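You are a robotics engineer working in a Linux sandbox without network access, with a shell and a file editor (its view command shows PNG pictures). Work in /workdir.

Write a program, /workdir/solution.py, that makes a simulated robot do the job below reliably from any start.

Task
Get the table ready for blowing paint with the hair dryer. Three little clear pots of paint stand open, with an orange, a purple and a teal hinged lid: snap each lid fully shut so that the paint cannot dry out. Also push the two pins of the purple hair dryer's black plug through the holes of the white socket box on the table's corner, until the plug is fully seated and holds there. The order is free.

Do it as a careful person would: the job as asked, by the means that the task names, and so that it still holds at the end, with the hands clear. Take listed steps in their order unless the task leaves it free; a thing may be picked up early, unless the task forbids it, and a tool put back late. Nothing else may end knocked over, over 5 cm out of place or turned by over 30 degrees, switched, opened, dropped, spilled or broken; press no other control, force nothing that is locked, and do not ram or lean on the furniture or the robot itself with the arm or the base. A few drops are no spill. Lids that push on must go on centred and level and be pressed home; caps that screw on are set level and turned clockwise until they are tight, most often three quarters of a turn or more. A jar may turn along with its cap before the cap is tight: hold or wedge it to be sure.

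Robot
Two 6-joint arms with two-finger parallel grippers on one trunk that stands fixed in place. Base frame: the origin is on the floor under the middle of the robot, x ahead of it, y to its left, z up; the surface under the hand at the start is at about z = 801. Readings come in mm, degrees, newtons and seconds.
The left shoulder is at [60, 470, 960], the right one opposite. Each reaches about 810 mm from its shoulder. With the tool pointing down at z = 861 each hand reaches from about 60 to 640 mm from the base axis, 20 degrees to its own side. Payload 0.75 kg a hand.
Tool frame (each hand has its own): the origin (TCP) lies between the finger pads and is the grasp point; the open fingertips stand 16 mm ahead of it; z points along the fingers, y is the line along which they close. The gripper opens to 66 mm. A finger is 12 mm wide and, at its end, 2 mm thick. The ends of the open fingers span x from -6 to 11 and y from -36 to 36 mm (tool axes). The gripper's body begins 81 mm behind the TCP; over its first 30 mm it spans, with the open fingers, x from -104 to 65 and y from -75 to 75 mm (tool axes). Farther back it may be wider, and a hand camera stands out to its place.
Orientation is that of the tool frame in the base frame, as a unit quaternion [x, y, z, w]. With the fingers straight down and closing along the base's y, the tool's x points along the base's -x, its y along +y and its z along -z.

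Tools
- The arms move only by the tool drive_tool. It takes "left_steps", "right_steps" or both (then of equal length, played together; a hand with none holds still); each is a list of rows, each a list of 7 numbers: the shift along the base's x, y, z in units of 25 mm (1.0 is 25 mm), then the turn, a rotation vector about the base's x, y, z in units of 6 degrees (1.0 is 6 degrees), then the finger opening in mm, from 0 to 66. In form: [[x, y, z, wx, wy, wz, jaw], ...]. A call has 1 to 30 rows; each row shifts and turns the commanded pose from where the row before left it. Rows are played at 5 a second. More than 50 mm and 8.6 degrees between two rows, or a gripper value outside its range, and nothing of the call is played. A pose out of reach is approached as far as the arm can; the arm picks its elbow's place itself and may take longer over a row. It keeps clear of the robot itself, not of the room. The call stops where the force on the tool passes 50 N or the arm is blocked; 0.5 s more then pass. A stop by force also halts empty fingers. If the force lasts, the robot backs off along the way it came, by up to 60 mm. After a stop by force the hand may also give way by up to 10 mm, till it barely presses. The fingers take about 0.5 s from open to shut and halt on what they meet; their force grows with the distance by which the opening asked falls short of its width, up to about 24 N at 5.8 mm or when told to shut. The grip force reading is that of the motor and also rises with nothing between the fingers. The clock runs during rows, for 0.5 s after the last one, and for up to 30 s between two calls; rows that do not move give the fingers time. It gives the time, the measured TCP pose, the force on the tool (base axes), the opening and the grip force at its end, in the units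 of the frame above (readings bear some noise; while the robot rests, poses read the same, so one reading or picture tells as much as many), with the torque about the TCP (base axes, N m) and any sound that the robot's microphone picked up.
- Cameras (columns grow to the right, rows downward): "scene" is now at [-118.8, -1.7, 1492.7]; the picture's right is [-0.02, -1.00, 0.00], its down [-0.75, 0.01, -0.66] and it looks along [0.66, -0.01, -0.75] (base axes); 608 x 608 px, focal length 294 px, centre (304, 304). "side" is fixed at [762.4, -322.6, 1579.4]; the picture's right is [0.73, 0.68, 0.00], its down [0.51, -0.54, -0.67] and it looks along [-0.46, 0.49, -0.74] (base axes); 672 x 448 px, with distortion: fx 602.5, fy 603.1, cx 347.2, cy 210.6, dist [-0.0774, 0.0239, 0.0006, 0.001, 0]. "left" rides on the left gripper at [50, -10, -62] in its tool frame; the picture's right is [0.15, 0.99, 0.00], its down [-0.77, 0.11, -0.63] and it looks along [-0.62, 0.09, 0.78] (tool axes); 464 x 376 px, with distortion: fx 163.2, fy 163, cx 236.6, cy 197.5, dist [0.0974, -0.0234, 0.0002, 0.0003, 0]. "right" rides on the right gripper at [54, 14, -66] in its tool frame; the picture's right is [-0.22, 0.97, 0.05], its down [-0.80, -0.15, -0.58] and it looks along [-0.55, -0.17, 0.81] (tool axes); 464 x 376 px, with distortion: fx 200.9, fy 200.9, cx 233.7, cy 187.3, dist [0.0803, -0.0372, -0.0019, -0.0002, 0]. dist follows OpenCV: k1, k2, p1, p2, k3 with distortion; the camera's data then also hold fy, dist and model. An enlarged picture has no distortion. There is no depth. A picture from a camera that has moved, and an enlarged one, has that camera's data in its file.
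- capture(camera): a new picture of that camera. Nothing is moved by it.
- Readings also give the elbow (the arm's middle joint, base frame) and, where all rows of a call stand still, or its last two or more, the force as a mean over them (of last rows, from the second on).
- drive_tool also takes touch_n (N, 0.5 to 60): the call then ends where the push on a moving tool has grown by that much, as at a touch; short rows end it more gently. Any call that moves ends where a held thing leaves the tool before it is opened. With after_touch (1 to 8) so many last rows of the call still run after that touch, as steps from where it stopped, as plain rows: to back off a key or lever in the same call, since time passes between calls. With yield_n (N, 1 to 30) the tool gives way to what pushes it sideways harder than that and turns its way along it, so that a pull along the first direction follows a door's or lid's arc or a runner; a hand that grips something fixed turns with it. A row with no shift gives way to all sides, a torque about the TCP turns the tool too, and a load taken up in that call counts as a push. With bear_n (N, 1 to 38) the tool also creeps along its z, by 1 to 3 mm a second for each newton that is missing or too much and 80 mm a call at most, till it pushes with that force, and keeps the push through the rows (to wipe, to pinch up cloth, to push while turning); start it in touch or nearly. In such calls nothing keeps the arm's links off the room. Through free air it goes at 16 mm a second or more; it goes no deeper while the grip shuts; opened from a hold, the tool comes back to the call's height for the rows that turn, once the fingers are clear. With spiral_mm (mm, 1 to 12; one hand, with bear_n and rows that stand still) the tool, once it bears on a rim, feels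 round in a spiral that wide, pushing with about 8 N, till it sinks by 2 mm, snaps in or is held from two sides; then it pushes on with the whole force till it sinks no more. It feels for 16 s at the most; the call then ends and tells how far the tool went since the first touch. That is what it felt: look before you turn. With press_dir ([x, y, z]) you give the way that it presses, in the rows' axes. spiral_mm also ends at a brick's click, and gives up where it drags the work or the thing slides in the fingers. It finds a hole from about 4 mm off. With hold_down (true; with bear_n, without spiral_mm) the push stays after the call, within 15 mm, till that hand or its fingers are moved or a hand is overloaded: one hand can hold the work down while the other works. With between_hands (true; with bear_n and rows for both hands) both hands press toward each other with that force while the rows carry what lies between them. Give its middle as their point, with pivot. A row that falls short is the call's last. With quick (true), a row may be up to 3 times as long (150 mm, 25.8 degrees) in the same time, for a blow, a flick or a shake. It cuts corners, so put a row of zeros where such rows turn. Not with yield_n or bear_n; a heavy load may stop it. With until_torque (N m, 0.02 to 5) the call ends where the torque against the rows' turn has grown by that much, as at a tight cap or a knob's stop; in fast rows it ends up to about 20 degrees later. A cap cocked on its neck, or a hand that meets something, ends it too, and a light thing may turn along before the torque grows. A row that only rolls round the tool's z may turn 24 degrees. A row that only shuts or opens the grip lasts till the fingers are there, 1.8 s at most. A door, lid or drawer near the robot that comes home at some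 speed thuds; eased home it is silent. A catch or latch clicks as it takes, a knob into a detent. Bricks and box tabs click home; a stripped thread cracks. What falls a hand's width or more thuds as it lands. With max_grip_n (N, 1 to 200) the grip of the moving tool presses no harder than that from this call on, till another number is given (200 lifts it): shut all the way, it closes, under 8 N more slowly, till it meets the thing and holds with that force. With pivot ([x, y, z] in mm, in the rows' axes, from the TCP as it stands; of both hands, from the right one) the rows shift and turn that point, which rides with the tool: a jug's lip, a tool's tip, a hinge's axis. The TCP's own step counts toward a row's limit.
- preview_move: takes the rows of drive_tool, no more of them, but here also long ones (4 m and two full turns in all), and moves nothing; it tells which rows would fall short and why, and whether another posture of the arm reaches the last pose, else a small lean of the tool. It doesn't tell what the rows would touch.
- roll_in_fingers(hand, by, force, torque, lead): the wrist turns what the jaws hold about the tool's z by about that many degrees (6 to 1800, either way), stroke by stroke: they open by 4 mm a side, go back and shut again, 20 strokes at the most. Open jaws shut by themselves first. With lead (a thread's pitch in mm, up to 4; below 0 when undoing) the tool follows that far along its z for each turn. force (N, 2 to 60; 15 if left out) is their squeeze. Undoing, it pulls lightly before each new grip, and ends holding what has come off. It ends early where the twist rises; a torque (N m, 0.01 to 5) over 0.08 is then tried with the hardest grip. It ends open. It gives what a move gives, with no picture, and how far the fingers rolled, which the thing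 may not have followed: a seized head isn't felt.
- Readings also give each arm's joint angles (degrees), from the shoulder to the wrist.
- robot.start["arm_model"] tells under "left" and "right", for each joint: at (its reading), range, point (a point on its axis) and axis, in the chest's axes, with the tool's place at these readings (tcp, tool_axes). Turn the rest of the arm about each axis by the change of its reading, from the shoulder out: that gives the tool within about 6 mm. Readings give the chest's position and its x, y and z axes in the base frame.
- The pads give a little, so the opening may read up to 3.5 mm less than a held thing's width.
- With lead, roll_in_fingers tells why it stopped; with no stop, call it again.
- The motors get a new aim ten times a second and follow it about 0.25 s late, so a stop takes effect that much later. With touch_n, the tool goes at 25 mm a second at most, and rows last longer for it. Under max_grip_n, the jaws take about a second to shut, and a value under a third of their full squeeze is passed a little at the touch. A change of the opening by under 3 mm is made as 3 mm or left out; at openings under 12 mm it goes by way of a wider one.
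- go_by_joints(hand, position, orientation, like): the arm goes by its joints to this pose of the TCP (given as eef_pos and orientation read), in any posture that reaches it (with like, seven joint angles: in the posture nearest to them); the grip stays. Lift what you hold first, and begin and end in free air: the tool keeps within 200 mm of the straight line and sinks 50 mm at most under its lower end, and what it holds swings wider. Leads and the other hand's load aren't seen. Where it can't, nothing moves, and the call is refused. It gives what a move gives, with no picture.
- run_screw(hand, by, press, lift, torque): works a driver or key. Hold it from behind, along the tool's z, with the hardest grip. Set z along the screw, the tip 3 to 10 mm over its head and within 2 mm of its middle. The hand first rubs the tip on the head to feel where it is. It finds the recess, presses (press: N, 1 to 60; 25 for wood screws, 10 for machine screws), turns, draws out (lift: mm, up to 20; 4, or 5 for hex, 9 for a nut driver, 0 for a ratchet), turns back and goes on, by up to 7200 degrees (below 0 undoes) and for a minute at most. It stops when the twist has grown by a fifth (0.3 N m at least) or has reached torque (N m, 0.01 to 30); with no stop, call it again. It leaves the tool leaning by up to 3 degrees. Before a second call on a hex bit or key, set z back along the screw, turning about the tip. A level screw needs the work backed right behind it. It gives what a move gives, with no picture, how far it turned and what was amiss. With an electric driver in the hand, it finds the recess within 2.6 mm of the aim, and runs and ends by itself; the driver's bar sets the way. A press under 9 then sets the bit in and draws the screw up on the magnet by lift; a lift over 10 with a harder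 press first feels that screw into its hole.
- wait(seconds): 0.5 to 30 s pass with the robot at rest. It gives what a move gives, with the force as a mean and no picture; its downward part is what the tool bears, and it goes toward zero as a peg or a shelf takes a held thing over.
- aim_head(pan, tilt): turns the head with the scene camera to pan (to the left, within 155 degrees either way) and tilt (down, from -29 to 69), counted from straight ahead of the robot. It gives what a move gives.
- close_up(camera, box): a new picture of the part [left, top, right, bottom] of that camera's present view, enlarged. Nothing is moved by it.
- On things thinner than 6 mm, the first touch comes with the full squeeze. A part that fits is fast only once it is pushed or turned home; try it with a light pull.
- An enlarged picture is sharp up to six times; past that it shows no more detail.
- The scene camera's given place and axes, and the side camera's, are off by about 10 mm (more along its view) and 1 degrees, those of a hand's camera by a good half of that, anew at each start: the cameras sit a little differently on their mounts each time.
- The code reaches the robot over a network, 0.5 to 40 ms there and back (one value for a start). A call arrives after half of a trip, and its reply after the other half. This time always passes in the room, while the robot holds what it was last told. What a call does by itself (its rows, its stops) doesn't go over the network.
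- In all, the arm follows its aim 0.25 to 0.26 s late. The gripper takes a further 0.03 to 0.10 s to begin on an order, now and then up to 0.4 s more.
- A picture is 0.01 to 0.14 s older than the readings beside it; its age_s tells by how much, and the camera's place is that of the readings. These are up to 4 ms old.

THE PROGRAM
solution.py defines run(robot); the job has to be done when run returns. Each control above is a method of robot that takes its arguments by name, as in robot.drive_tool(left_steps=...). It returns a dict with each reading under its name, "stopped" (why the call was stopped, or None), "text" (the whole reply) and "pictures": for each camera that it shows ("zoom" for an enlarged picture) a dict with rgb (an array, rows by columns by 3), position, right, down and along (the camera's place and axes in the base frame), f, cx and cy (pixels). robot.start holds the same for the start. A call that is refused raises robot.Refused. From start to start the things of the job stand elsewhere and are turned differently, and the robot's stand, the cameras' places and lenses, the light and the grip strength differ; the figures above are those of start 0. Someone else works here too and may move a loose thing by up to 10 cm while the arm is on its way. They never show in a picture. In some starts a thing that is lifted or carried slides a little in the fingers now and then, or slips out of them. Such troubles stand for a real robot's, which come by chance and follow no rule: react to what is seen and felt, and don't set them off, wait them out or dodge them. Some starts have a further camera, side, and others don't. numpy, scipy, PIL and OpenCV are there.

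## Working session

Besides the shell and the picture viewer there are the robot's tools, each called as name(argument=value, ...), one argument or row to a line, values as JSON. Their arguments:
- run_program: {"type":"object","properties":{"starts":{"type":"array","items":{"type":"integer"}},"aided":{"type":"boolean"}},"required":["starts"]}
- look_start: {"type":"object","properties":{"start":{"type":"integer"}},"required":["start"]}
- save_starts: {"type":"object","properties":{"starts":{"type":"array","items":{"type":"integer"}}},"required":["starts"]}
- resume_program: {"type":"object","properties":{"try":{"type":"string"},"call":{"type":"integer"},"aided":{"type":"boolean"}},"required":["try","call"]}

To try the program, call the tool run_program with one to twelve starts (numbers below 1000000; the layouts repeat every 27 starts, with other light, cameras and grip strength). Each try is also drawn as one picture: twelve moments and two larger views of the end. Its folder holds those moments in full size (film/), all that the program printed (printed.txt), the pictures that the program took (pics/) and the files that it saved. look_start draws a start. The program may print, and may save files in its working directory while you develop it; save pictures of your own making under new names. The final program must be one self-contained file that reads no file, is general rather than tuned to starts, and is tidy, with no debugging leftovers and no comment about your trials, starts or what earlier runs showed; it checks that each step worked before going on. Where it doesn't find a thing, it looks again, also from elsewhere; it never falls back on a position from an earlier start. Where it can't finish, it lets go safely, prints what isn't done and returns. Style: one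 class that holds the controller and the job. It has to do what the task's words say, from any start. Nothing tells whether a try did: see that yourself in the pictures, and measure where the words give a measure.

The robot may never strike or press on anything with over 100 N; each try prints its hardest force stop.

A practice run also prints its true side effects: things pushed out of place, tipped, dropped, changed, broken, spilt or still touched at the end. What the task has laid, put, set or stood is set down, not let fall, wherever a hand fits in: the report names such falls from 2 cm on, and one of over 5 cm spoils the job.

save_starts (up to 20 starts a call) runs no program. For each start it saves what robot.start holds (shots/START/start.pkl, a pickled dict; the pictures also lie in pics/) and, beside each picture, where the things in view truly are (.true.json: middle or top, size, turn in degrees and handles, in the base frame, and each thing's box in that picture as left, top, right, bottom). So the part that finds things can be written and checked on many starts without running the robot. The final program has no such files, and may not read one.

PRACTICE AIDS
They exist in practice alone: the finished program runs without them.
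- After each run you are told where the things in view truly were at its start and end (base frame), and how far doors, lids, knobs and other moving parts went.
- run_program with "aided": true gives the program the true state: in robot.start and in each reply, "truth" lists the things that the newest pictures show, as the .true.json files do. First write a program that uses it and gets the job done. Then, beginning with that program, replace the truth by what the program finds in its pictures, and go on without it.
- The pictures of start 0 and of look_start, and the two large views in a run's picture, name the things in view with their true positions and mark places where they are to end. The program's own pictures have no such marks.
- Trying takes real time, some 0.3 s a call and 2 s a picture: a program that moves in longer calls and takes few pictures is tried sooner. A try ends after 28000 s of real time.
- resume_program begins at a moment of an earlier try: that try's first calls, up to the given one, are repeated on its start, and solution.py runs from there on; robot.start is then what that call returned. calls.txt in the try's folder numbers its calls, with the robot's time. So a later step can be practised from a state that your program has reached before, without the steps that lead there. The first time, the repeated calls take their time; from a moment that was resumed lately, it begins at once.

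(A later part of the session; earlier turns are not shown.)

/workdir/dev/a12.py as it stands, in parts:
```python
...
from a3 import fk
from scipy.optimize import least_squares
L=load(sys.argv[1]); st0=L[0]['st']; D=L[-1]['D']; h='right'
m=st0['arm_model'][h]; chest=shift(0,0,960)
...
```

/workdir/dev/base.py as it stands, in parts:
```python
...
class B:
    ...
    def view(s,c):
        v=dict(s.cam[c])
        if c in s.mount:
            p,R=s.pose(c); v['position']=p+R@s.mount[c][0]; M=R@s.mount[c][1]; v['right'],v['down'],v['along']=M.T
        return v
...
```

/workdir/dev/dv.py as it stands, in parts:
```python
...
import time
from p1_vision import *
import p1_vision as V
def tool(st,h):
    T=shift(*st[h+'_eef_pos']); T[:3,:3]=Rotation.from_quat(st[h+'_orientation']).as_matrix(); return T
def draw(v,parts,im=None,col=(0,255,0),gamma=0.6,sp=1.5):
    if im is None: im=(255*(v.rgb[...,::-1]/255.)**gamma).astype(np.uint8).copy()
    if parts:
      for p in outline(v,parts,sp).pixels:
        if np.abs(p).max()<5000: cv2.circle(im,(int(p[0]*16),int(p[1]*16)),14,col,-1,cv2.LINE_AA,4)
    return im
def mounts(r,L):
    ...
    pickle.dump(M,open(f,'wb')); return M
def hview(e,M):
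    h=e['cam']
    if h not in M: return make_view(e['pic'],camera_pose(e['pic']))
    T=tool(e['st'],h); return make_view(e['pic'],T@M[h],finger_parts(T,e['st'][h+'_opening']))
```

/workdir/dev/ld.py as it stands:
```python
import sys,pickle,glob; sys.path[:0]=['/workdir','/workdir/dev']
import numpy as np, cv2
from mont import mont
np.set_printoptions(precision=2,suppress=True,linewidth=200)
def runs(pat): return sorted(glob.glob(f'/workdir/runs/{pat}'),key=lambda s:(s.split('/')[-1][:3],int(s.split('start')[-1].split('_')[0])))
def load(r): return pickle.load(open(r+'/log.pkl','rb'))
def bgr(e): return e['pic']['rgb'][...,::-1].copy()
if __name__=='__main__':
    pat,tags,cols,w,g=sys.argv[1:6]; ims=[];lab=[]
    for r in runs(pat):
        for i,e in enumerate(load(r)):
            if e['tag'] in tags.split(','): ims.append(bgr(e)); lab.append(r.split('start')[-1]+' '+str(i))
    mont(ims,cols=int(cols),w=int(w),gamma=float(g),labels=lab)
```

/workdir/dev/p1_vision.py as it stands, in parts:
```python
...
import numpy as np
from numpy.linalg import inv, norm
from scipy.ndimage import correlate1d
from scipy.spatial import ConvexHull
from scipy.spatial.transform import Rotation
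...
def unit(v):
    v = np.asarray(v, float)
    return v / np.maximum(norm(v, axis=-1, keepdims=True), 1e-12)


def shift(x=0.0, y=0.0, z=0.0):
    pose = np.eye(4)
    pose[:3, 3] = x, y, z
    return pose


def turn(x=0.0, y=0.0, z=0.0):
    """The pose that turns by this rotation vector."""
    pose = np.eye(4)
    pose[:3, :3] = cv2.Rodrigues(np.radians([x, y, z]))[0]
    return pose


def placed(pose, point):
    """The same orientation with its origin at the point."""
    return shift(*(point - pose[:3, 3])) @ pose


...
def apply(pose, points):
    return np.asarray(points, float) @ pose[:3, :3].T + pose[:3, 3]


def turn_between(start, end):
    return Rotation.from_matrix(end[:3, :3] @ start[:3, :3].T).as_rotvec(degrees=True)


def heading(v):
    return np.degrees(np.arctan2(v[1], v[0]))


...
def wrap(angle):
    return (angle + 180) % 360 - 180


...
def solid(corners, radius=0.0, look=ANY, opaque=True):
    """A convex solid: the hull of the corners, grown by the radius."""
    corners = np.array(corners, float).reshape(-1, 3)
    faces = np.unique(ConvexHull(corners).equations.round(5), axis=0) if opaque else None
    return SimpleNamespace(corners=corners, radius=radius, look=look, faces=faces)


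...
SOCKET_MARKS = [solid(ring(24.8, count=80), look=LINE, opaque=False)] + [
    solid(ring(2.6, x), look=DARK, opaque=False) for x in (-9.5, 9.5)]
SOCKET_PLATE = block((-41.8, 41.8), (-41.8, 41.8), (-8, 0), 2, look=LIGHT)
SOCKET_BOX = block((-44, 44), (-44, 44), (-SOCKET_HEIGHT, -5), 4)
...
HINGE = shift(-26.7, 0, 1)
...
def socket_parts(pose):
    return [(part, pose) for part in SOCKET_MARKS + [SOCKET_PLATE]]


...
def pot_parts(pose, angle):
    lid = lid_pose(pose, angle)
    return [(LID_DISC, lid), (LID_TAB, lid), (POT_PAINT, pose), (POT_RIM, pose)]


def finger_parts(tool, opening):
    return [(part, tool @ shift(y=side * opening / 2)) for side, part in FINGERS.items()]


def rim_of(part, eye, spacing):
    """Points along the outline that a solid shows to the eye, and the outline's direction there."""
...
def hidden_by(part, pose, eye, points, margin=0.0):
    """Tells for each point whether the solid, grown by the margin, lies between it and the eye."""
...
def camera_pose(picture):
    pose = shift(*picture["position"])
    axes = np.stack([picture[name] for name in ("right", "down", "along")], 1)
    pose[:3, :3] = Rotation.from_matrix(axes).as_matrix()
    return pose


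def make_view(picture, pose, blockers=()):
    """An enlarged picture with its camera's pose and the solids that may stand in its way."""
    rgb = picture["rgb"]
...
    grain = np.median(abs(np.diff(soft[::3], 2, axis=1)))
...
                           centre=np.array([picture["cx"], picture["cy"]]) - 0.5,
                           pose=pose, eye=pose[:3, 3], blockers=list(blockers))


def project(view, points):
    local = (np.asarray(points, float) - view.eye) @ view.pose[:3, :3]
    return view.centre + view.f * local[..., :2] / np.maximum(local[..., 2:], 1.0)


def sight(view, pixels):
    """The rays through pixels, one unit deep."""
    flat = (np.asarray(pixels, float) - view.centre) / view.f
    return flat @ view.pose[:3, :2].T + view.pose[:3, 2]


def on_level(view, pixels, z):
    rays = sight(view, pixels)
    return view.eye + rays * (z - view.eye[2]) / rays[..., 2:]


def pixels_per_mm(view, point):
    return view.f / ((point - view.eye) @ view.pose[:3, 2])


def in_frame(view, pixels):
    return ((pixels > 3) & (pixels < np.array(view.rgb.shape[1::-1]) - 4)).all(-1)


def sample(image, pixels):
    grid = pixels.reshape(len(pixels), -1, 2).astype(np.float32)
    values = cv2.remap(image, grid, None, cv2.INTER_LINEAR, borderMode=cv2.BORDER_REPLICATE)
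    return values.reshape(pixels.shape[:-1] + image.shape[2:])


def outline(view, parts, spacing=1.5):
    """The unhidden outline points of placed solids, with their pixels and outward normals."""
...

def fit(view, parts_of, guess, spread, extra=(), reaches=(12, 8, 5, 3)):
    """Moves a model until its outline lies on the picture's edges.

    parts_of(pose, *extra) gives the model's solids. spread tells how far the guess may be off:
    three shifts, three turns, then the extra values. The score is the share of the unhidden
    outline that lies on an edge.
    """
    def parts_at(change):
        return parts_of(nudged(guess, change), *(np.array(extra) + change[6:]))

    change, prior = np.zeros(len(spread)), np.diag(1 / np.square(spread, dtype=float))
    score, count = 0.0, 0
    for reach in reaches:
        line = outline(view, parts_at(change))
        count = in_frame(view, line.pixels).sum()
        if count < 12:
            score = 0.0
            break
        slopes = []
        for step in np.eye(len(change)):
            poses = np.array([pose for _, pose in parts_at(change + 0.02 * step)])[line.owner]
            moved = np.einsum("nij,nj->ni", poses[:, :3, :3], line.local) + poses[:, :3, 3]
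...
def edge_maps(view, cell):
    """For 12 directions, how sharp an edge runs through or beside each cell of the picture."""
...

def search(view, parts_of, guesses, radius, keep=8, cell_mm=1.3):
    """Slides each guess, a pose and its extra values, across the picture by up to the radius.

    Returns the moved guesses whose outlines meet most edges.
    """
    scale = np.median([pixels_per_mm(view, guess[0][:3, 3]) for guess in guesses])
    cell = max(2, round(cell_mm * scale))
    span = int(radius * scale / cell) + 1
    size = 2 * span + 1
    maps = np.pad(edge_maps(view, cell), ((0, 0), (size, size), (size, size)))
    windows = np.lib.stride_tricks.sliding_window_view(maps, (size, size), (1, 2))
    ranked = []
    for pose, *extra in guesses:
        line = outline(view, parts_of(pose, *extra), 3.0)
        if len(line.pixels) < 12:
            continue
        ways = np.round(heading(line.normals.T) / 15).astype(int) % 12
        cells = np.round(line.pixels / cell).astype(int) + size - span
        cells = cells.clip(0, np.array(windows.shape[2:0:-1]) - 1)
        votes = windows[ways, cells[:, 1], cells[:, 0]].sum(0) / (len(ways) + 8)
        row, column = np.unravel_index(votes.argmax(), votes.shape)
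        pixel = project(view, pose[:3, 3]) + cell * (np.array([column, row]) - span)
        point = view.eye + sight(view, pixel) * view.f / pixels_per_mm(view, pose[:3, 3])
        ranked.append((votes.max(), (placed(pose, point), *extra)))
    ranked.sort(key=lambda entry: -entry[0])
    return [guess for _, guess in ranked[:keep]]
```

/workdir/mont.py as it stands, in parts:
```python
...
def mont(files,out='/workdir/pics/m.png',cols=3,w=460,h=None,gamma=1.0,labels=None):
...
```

View /workdir/pics/m.png

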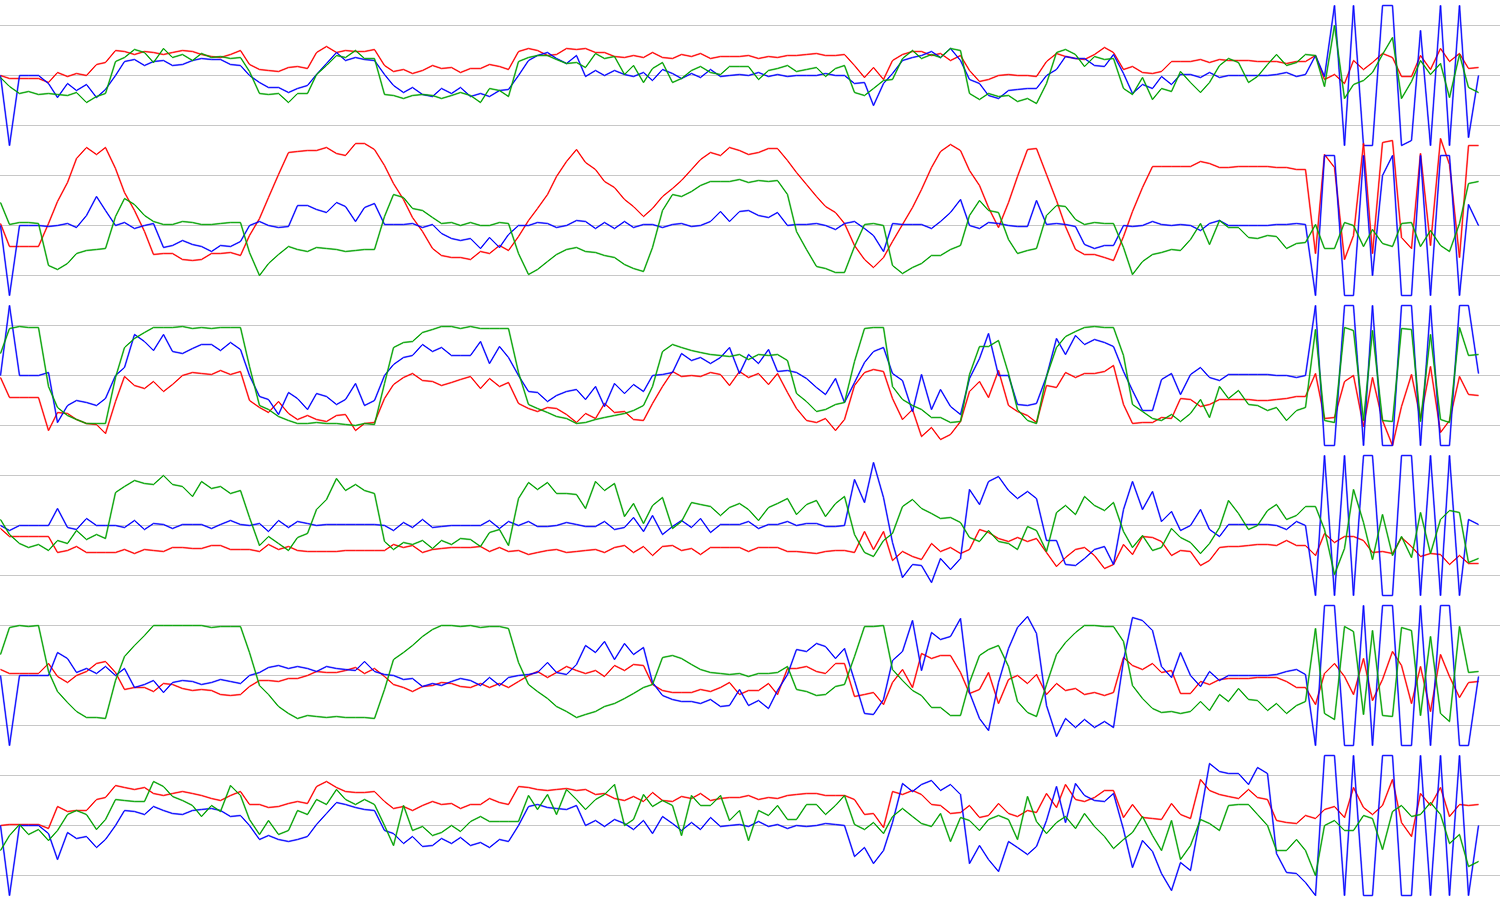

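```bash
cd /workdir
cd dev; python3 - <<'E'
s=open('p1_vision.py').read()
a=s.index('def search(')
s=s[:a].rstrip()+'''


def inner_pixels(view, parts):
    """Pixels spread over the unhidden inside of the first solid."""
    part, pose = parts[0]
    middle = part.corners.mean(0)
    rim = rim_of(part, apply(inv(pose), view.eye), 8.0)[0] - middle
    points = apply(pose, middle + np.concatenate([0.45 * rim[::2], 0.8 * rim]))
    for blocker, place in view.blockers:
        points = points[~hidden_by(blocker, place, view.eye, points, 0.8)]
    return project(view, points)


def search(view, parts_of, material, guesses, radius, keep):
    """Slides each guess, a pose and its extra values, across the picture by up to the radius.

    Returns the moved guesses with most edges under their outline and most material inside.
    """
    scale = np.median([pixels_per_mm(view, guess[0][:3, 3]) for guess in guesses])
    cell = max(2, round(1.3 * scale))
    span = int(radius * scale / cell) + 1
    size = 2 * span + 1
    maps = np.concatenate([edge_maps(view, cell), material[None, ::cell, ::cell]])
    windows = sliding_window_view(np.pad(maps, ((0, 0), (size, size), (size, size))),
                                  (size, size), (1, 2))

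    def total(layer, pixels):
        cells = np.round(pixels / cell).astype(int) + size - span
        cells = cells.clip(0, np.array(windows.shape[2:0:-1]) - 1)
        return windows[layer, cells[:, 1], cells[:, 0]].sum(0)

    ranked = []
    for pose, *extra in guesses:
        parts = parts_of(pose, *extra)
        line, inside = outline(view, parts, 3.0), inner_pixels(view, parts)
        if len(line.pixels) < 12 or len(inside) < 5:
            continue
        ways = np.round(heading(line.normals.T) / 15).astype(int) % 12
        votes = total(ways, line.pixels) / (len(ways) + 8) * total(12, inside) / len(inside)
        row, column = np.unravel_index(votes.argmax(), votes.shape)
        pixel = project(view, pose[:3, 3]) + cell * (np.array([column, row]) - span)
        point = view.eye + sight(view, pixel) * view.f / pixels_per_mm(view, pose[:3, 3])
        ranked.append((votes.max(), (placed(pose, point), *extra)))
    ranked.sort(key=lambda entry: -entry[0])
    return [guess for _, guess in ranked[:keep]]


def locate(view, parts_of, material, guesses, radius, spread, keep=12):
    """Searches round the guesses and fits the best ones. Returns the fits, best first."""
    fits = []
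    for pose, *extra in search(view, parts_of, material, guesses, radius, keep):
        found = fit(view, parts_of, pose, spread, extra)
        inside = inner_pixels(view, parts_of(found.pose, *found.extra))
        if len(inside) >= 5:
            found.score *= (sample(material, inside) * in_frame(view, inside)).mean()
            fits.append(found)
    return sorted(fits, key=lambda found: -found.score)
'''
s=s.replace("from numpy.linalg","from numpy.lib.stride_tricks import sliding_window_view\nfrom numpy.linalg")
s=s.replace("from scipy.spatial import C","from scipy.optimize import least_squares\nfrom scipy.spatial import C")
s=s.replace("def fit(view, parts_of, guess, spread, extra=(), reaches=(12, 8, 5, 3)):","def fit(view, parts_of, guess, spread, extra=(), reach_mm=3.0):")
s=s.replace("    for reach in reaches:\n","    widest = np.clip(reach_mm * pixels_per_mm(view, guess[:3, 3]), 5, 30)\n    for reach in np.geomspace(widest, 3, 4).round():\n")
s=s.replace('''def make_view(picture, pose, blockers=()):''','''def colour_cast(rgb):
    """The colour that grey things have in this picture."""
    pixels = cv2.blur(rgb, (5, 5))[::4, ::4].reshape(-1, 3).astype(np.float32)
    pixels = pixels[(pixels.min(1) > 15) & (pixels.max(1) < 130)]
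    return np.median(pixels / pixels.mean(1, keepdims=True), 0)


def make_view(picture, pose, cast=1.0, blockers=()):''')
s=s.replace('''    return SimpleNamespace(rgb=rgb, soft=soft, faint=np.hypot(0.015, 4 * grain), f=picture["f"],''','''    hsv = cv2.cvtColor(smooth / cast / 255, cv2.COLOR_RGB2HSV)
    return SimpleNamespace(rgb=rgb, hsv=hsv, soft=soft, faint=np.hypot(0.015, 4 * grain), f=picture["f"],''')
s=s.replace('''    soft = np.log(cv2.GaussianBlur(rgb.astype(np.float32), (0, 0), 1.0) + 25)''','''    smooth = cv2.GaussianBlur(rgb.astype(np.float32), (0, 0), 1.0)
    soft = np.log(smooth + 25)''')
s=s.replace("SOCKET_MARKS + [SOCKET_PLATE]]","[SOCKET_PLATE, SOCKET_BOX] + SOCKET_MARKS]")
open('p1_vision.py','w').write(s)
s=open('dv.py').read()
s=s.replace("from p1_vision import *\nimport p1_vision as V","exec(open('/workdir/dev/p1_vision.py').read()+open('/workdir/dev/p2_find.py').read())")
s=s[:s.index('def hview')]+'''def hview(e,M,L):
    h=e['cam']; cast=colour_cast(L[0]['st']['pictures'][h]['rgb'])
    if h not in M: return make_view(e['pic'],camera_pose(e['pic']),cast)
    T=tool(e['st'],h); return make_view(e['pic'],T@M[h],cast,finger_parts(T,e['st'][h+'_opening']))
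def tpot(t):
    a=t['axis']; return shift(*t['pivot'])@turn(z=np.degrees(np.arctan2(a[0],-a[1])))@inv(HINGE),t['now']
'''
open('dv.py','w').write(s)
E
cat > p2_find.py <<'E'


# ---------------------------------------------------------------- finding things

LID_HUES = {"orange": (16, 48), "teal": (163, 205), "purple": (252, 320)}


def ramp(value, zero, one):
    return np.clip((value - zero) / (one - zero), 0, 1).astype(np.float32)


def coloured(view, hues=(0, 360)):
    """For each pixel, how surely it has a clear colour within these hues."""
    hue, saturation, value = cv2.split(view.hsv)
    half = (hues[1] - hues[0]) / 2
    return (ramp(abs(wrap(hue - hues[0] - half)), half + 8, half) * ramp(saturation, 0.12, 0.22)
            * ramp(saturation * value, 0.02, 0.045))


def white(view):
    _, saturation, value = cv2.split(view.hsv)
    return ramp(saturation, 0.3, 0.2) * ramp(value / np.percentile(value, 99.5), 0.35, 0.6)


def plain_grey(view):
    """For each pixel, how surely it lies on a smooth surface that has no colour and is not white."""
    _, saturation, value = cv2.split(view.hsv)
    grey = view.soft.mean(-1)
    detail = cv2.GaussianBlur(abs(grey - cv2.GaussianBlur(grey, (0, 0), 2.0)), (0, 0), 2.0)
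    return (ramp(saturation * value / (value + 0.1), 0.25, 0.15) * ramp(detail, 0.08, 0.03)
            * ramp(value, 1.1, 0.7))


def blobs(view, mask, z):
    """The patches of a mask, each with its points on the level z and its area in mm^2."""
    count, labels = cv2.connectedComponents(mask.astype(np.uint8))
    rows, columns = np.nonzero(labels)
    points, owner = on_level(view, np.stack([columns, rows], 1), z), labels[rows, columns]
    patches = []
    for label in range(1, count):
        own = points[owner == label]
        middle = own.mean(0)
        patches.append(SimpleNamespace(points=own, middle=middle,
                                       area=len(own) / pixels_per_mm(view, middle) ** 2))
    return patches


def upright(points, yaws):
    return [shift(*point) @ turn(z=yaw) for point in points for yaw in yaws]


def along_sight(view, point, steps):
    """The point, moved away from the camera by each of the steps."""
    return [point + step * unit(point - view.eye) for step in steps]


def find_socket(view, poses, radius, lean):
    return locate(view, socket_parts, white(view), [(pose,) for pose in poses], radius,
                  [10, 10, 10, lean, lean, 8])


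def find_pot(view, colour, poses, angles, radius, lean):
    return locate(view, pot_parts, coloured(view, LID_HUES[colour]), list(product(poses, angles)),
                  radius, [10, 10, 10, lean, lean, 10, 10], keep=16)


def find_plug(view, poses, radius, keep=16):
    return locate(view, plug_parts, plain_grey(view), [(pose,) for pose in poses], radius,
                  [8, 8, 8, 5, 5, 10], keep)
E
cat > a13.py <<'E'
from dv import *
ims=[];Q=[]
def shp(pose,sx,sz,px): return [(SOCKET_PLATE,pose@np.diag([1+px/42,1+px/42,1,1])),(SOCKET_BOX,pose@np.diag([1+sx/44,1+sx/44,1+sz/45,1]))]+[(p,pose) for p in SOCKET_MARKS]
for r in runs('006*'):
    L=load(r); M=mounts(r,L); T=L[-1]['T']
    print(r[-3:],[colour_cast(p['rgb']) for p in L[0]['st']['pictures'].values()])
    for e in L:
        if e['tag']=='sock':
            v=hview(e,M,L); t=T['table socket']; P=np.array(t['centre'])+[0,0,11.]
            fs=find_socket(v,upright(along_sight(v,P,(-20,-10,0,10,20)),range(0,180,6)),40,4); f=fs[0]
            g=fit(v,shp,f.pose,[10,10,10,4,4,4,1,1,1],[0,0,0]); Q.append(g.extra)
            print('  sock %.2f %.2f'%(f.score,max([0]+[x.score for x in fs if abs(x.pose[:3,0]@f.pose[:3,0])<.7])),f.pose[:3,3]-P,turn_between(turn(z=t['yaw']),f.pose))
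        if e['tag']=='pots':
            v=hview(e,M,L); im=draw(v,None)
            for c,h in LID_HUES.items():
                P,ang=tpot(T[c+' pot lid'])
                for b in blobs(v,coloured(v,h)>.5,870):
                    if not 100<b.area<4000: continue
                    t0=time.time(); poses=[p@shift(30,0,-28) for p in upright([b.middle],range(0,360,10))]
                    fs=find_pot(v,c,poses,(90,105,120),20,1); f=fs[0]; draw(v,pot_parts(f.pose,*f.extra),im,sp=4)
                    print('  ',c,'%.0f %.2f %.2f'%(b.area,f.score,max([0]+[x.score for x in fs if x.pose[:3,0]@f.pose[:3,0]<.9])),f.pose[:3,3]-P[:3,3],turn_between(P,f.pose),f.extra-ang,'%.1f'%(time.time()-t0))
            ims.append(im[100:480])
print(np.percentile(Q,[25,50,75],axis=0)); mont(ims,cols=3,w=520)
E
python3 a13.py
```

```text
rt1 [array([1.09, 0.99, 0.92], dtype=float32), array([1.09, 1.01, 0.91], dtype=float32), array([1.07, 1.  , 0.93], dtype=float32), array([1.1 , 0.97, 0.94], dtype=float32)]
   orange 246 0.20 0.15 [261.29 233.98   1.32] [  0.63   0.16 101.09] [3.7] 0.7
   orange 1356 0.65 0.29 [-12.99   9.53 -10.45] [ 0.4   0.42 -0.46] [-0.73] 0.6
   orange 231 0.13 0.13 [-46.51 300.65  -7.06] [ -0.44  -0.17 100.05] [4.6] 0.6
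   orange 211 0.13 0.09 [-55.    89.68  12.42] [ 0.05  0.31 13.33] [19.45] 0.6
   orange 139 0.12 0.08 [-97.4  -27.57  17.98] [ 0.51 -1.66 -9.31] [21.01] 0.6
   teal 280 0.20 0.11 [360.46  88.83   8.09] [  0.29  -0.66 -14.73] [36.41] 0.6
   teal 454 0.29 0.28 [308.26 135.25  20.96] [-0.32 -0.25  6.87] [31.95] 0.5
   teal 685 0.35 0.18 [296.71 181.57  10.05] [ -0.87  -0.12 -35.44] [32.66] 0.6
   teal 162 0.05 0.04 [199.75 191.11   7.38] [  0.56   1.14 129.92] [31.2] 0.6
   teal 166 0.09 0.06 [160.11 167.24 -12.41] [ -0.31   0.85 -46.93] [1.54] 0.6
   teal 1939 0.72 0.45 [-19.14   6.95  -1.84] [0.17 1.02 0.51] [0.59] 0.6
   purple 588 0.63 0.35 [-22.77   6.39  -3.47] [-0.99  1.67 -1.01] [-0.49] 0.6
   purple 753 0.36 0.27 [-135.52 -128.36   -0.49] [ -1.32   0.25 154.52] [-2.89] 0.6
  sock 0.93 0.93 [ 4.25 -3.76  1.56] [ -0.66  -2.15 -87.4 ]
  sock 0.78 0.77 [-2.73 -1.42  1.55] [ -0.42  -2.88 -87.56]
  sock 0.84 0.84 [0.94 0.87 2.81] [  0.72  -2.03 -87.42]
rt2 [array([1.07, 0.96, 0.97], dtype=float32), array([1.16, 0.97, 0.87], dtype=float32), array([1.17, 0.95, 0.88], dtype=float32), array([1.15, 0.99, 0.85], dtype=float32)]
   orange 104 0.13 0.09 [306.64 315.59  -9.15] [ -1.32   0.64 -92.44] [22.67] 0.6
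   orange 1433 0.72 0.33 [-9.85 -6.86  8.52] [-0.17 -0.06 -0.33] [-0.46] 0.7
   teal 325 0.21 0.16 [337.57 244.61  -2.89] [-0.32  0.97 17.99] [30.28] 0.6
   teal 129 0.04 0.03 [233.35 239.21 -14.11] [-0.25  0.06 -2.45] [-4.27] 0.7
   teal 386 0.48 0.25 [-13.53  -8.57  11.19] [ 0.04  0.86 -1.71] [1.] 0.7
   purple 250 0.37 0.13 [-2.7  -6.22  0.09] [-0.5   0.34 -0.85] [0.19] 0.7
   purple 1518 0.35 0.26 [ -89.54 -166.32    0.43] [  2.43  -0.88 149.91] [20.38] 0.6
  sock 0.77 0.77 [-5.56 -2.94  5.73] [ 0.73  4.94 -0.38]
  sock 0.74 0.73 [-7.01 -8.22 -3.68] [ 2.86  1.72 88.36]
  sock 0.64 0.64 [-8.91 -4.98 -0.49] [-1.04  2.69  0.  ]
rt3 [array([1.08, 0.96, 0.96], dtype=float32), array([1.15, 0.95, 0.91], dtype=float32), array([1.07, 0.98, 0.95], dtype=float32), array([1.11, 0.96, 0.94], dtype=float32)]
   orange 312 0.25 0.24 [258.38 304.84  -2.7 ] [-0.26  0.2  44.92] [-7.27] 0.6
   orange 217 0.23 0.21 [240.34 294.7   12.47] [-0.19  0.01 40.82] [-8.64] 0.6
   orange 163 0.23 0.17 [235.33 285.26  19.06] [ 0.39  0.87 34.58] [-13.37] 0.6
   orange 125 0.20 0.19 [208.51 286.65  15.96] [ 0.33 -0.51 30.43] [13.33] 0.6
   orange 867 0.77 0.36 [-21.08 -18.92  -9.39] [-1.91  1.39 -0.52] [1.28] 0.6
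   orange 1073 0.22 0.15 [-55.87  87.26  12.31] [ -0.36  -1.23 -28.69] [12.29] 0.6
   teal 1606 0.13 0.08 [ 54.59 121.11  15.62] [-0.04 -0.45 -0.71] [15.64] 0.6
   teal 192 0.16 0.14 [-20.55 -22.38 -14.28] [   2.12   -0.1  -134.26] [-5.78] 0.6
   teal 1803 0.09 0.07 [-76.55  42.46   1.54] [   2.21    0.56 -174.54] [-7.08] 0.6
   teal 1271 0.71 0.00 [-24.62 -23.75  -5.55] [-1.44  1.35 -0.41] [2.3] 0.6
   purple 1138 0.65 0.40 [-13.4  -20.57 -23.91] [-1.   -0.05 -0.84] [0.05] 0.6
  sock 0.80 0.79 [-3.87 -3.99  5.15] [ 2.79  4.48 83.9 ]
  sock 0.80 0.80 [ -3.83 -15.26  -5.73] [ 1.29  3.4  -7.71]
  sock 0.75 0.75 [-9.21 -9.96  1.16] [ -1.47   3.78 -96.47]
rt4 [array([1.16, 0.98, 0.86], dtype=float32), array([1.14, 0.97, 0.88], dtype=float32), array([1.11, 0.95, 0.94], dtype=float32), array([1.12, 0.93, 0.95], dtype=float32)]
   orange 126 0.13 0.09 [244.8  335.76  18.47] [ -0.13   1.52 126.75] [32.45] 0.6
   orange 823 0.84 0.51 [ -5.12 -12.62   6.57] [-0.21  0.46  0.22] [0.93] 0.6
   orange 297 0.13 0.13 [-81.03 -67.77  27.31] [ 0.57 -0.03 39.92] [32.27] 0.6
   teal 557 0.15 0.11 [139.82  75.47   7.33] [  0.22   0.16 102.2 ] [18.48] 0.6
   teal 285 0.72 0.19 [ -4.52 -16.52   5.42] [0.22 0.52 0.15] [0.54] 0.6
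   purple 792 0.69 0.36 [ -8.6  -13.62   7.49] [-0.71  0.35  1.01] [0.72] 0.6
  sock 0.85 0.85 [-0.09  0.64  3.96] [  0.28   2.12 -91.53]
  sock 0.71 0.70 [-1.71 -1.93  1.98] [  0.7    0.08 -92.65]
  sock 0.64 0.64 [-3.98  0.24  2.13] [ 1.34  0.13 -1.35]
rt8 [array([1.05, 0.98, 0.96], dtype=float32), array([1.1 , 0.97, 0.93], dtype=float32), array([1.16, 0.97, 0.87], dtype=float32), array([1.1 , 0.92, 0.98], dtype=float32)]
   orange 547 0.18 0.16 [303.94 279.83  16.16] [-0.19  0.02 55.76] [13.08] 0.6
   orange 1174 0.66 0.00 [ -5.84 -16.61  21.47] [ 0.17  0.81 -1.44] [1.99] 0.6
   orange 124 0.12 0.08 [ 22.15 281.61  13.07] [-0.23  0.13 24.38] [17.58] 0.6
   orange 397 0.37 0.28 [-21.92 252.72   8.22] [ -1.17  -0.6  -43.01] [-14.57] 0.6
   orange 120 0.14 0.11 [-25.79  81.11  36.77] [-1.15 -3.02 75.8 ] [17.94] 0.6
   orange 169 0.09 0.08 [-31.81 -85.41  20.19] [ -0.18  -0.59 -29.16] [13.81] 0.6
   orange 189 0.11 0.11 [-22.12  86.33   9.92] [  1.46   0.95 -53.01] [-15.19] 0.6
   orange 1732 0.18 0.18 [-83.96 262.85   1.72] [ 0.9   0.34 25.55] [0.5] 0.6
   orange 149 0.09 0.07 [-177.93   63.44   29.63] [ 0.2   1.18 11.95] [19.42] 0.6
   orange 528 0.09 0.08 [-172.88  114.28   19.57] [-0.45 -0.71 12.14] [13.85] 0.6
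   teal 582 0.23 0.19 [350.92 173.4   11.38] [ -1.26   0.65 -70.59] [-2.87] 0.6
   teal 959 0.32 0.20 [195.77 210.19  17.02] [0.75 0.06 2.56] [18.73] 0.6
   teal 278 0.15 0.12 [131.74 -76.51   9.29] [  0.07   0.22 -59.52] [13.26] 0.6
   teal 109 0.12 0.11 [119.59 105.99   3.32] [-0.08  0.29 -8.69] [12.3] 0.6
   teal 1104 0.69 0.00 [-10.08 -18.9   26.89] [ 0.39  0.78 -3.  ] [2.13] 0.6
   purple 1695 0.79 0.45 [  0.94 -17.18  17.69] [-0.64 -0.18 -2.29] [0.55] 0.6
  sock 0.93 0.93 [-0.29 -4.86  2.71] [0.04 1.62 3.31]
  sock 0.80 0.80 [-5.85 -2.5  -0.72] [-0.82  0.45  2.73]
  sock 0.73 0.73 [-4.78 -0.03  0.44] [ -0.65   0.57 -86.88]
t11 [array([1.11, 0.96, 0.92], dtype=float32), array([1.14, 0.94, 0.92], dtype=float32), array([1.18, 0.93, 0.88], dtype=float32), array([1.16, 0.93, 0.91], dtype=float32)]
   orange 101 0.10 0.09 [240.12 307.19   5.81] [-1.    0.18 -1.96] [23.73] 0.6
   orange 119 0.18 0.11 [233.44 306.32  10.44] [ 1.09  0.86 30.23] [26.24] 0.6
   orange 1368 0.73 0.40 [-24.2   -2.64  12.17] [-0.18 -0.51  0.11] [0.14] 0.6
   orange 1174 0.26 0.18 [-114.09   73.31   21.64] [ -0.04   0.78 -30.41] [11.59] 0.6
   orange 182 0.12 0.10 [-159.6   -45.32   23.73] [  0.97  -1.58 -35.55] [21.39] 0.6
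   orange 2857 0.29 0.23 [-265.84  127.51   18.52] [  0.12   0.05 -20.23] [7.98] 0.6
   teal 429 0.29 0.23 [236.24 245.37  17.73] [ -0.09  -0.3  -14.27] [25.29] 0.6
   teal 133 0.13 0.13 [169.78 109.04  -5.65] [ -0.39   0.   136.31] [11.46] 0.6
   teal 323 0.10 0.08 [ 99.32 255.74  -6.94] [-0.47 -0.7  69.93] [20.87] 0.6
   teal 101 0.10 0.09 [ 38.8  -47.17  12.38] [-0.65 -0.74  8.07] [21.21] 0.6
   teal 1503 0.67 0.29 [-17.35  -3.22   4.84] [ 0.62  0.78 -3.55] [0.26] 0.6
   purple 1281 0.65 0.42 [-18.49  -2.03   5.2 ] [ 0.09 -0.18  0.25] [0.29] 0.6
   purple 2230 0.35 0.32 [-115.63 -119.57    3.73] [ 0.65 -0.97 94.77] [-17.02] 0.6
  sock 0.92 0.92 [ 5.29  2.1  -0.98] [-0.7  -1.95 -1.47]
  sock 0.83 0.83 [1.31 3.92 6.9 ] [ 0.63 -2.78 -1.5 ]
  sock 0.80 0.80 [2.69 4.99 2.39] [-2.53 -2.99 88.42]
[[ 0.23 -0.17 -0.54]
 [ 0.43  0.   -0.47]
 [ 0.54  0.15 -0.36]]
```

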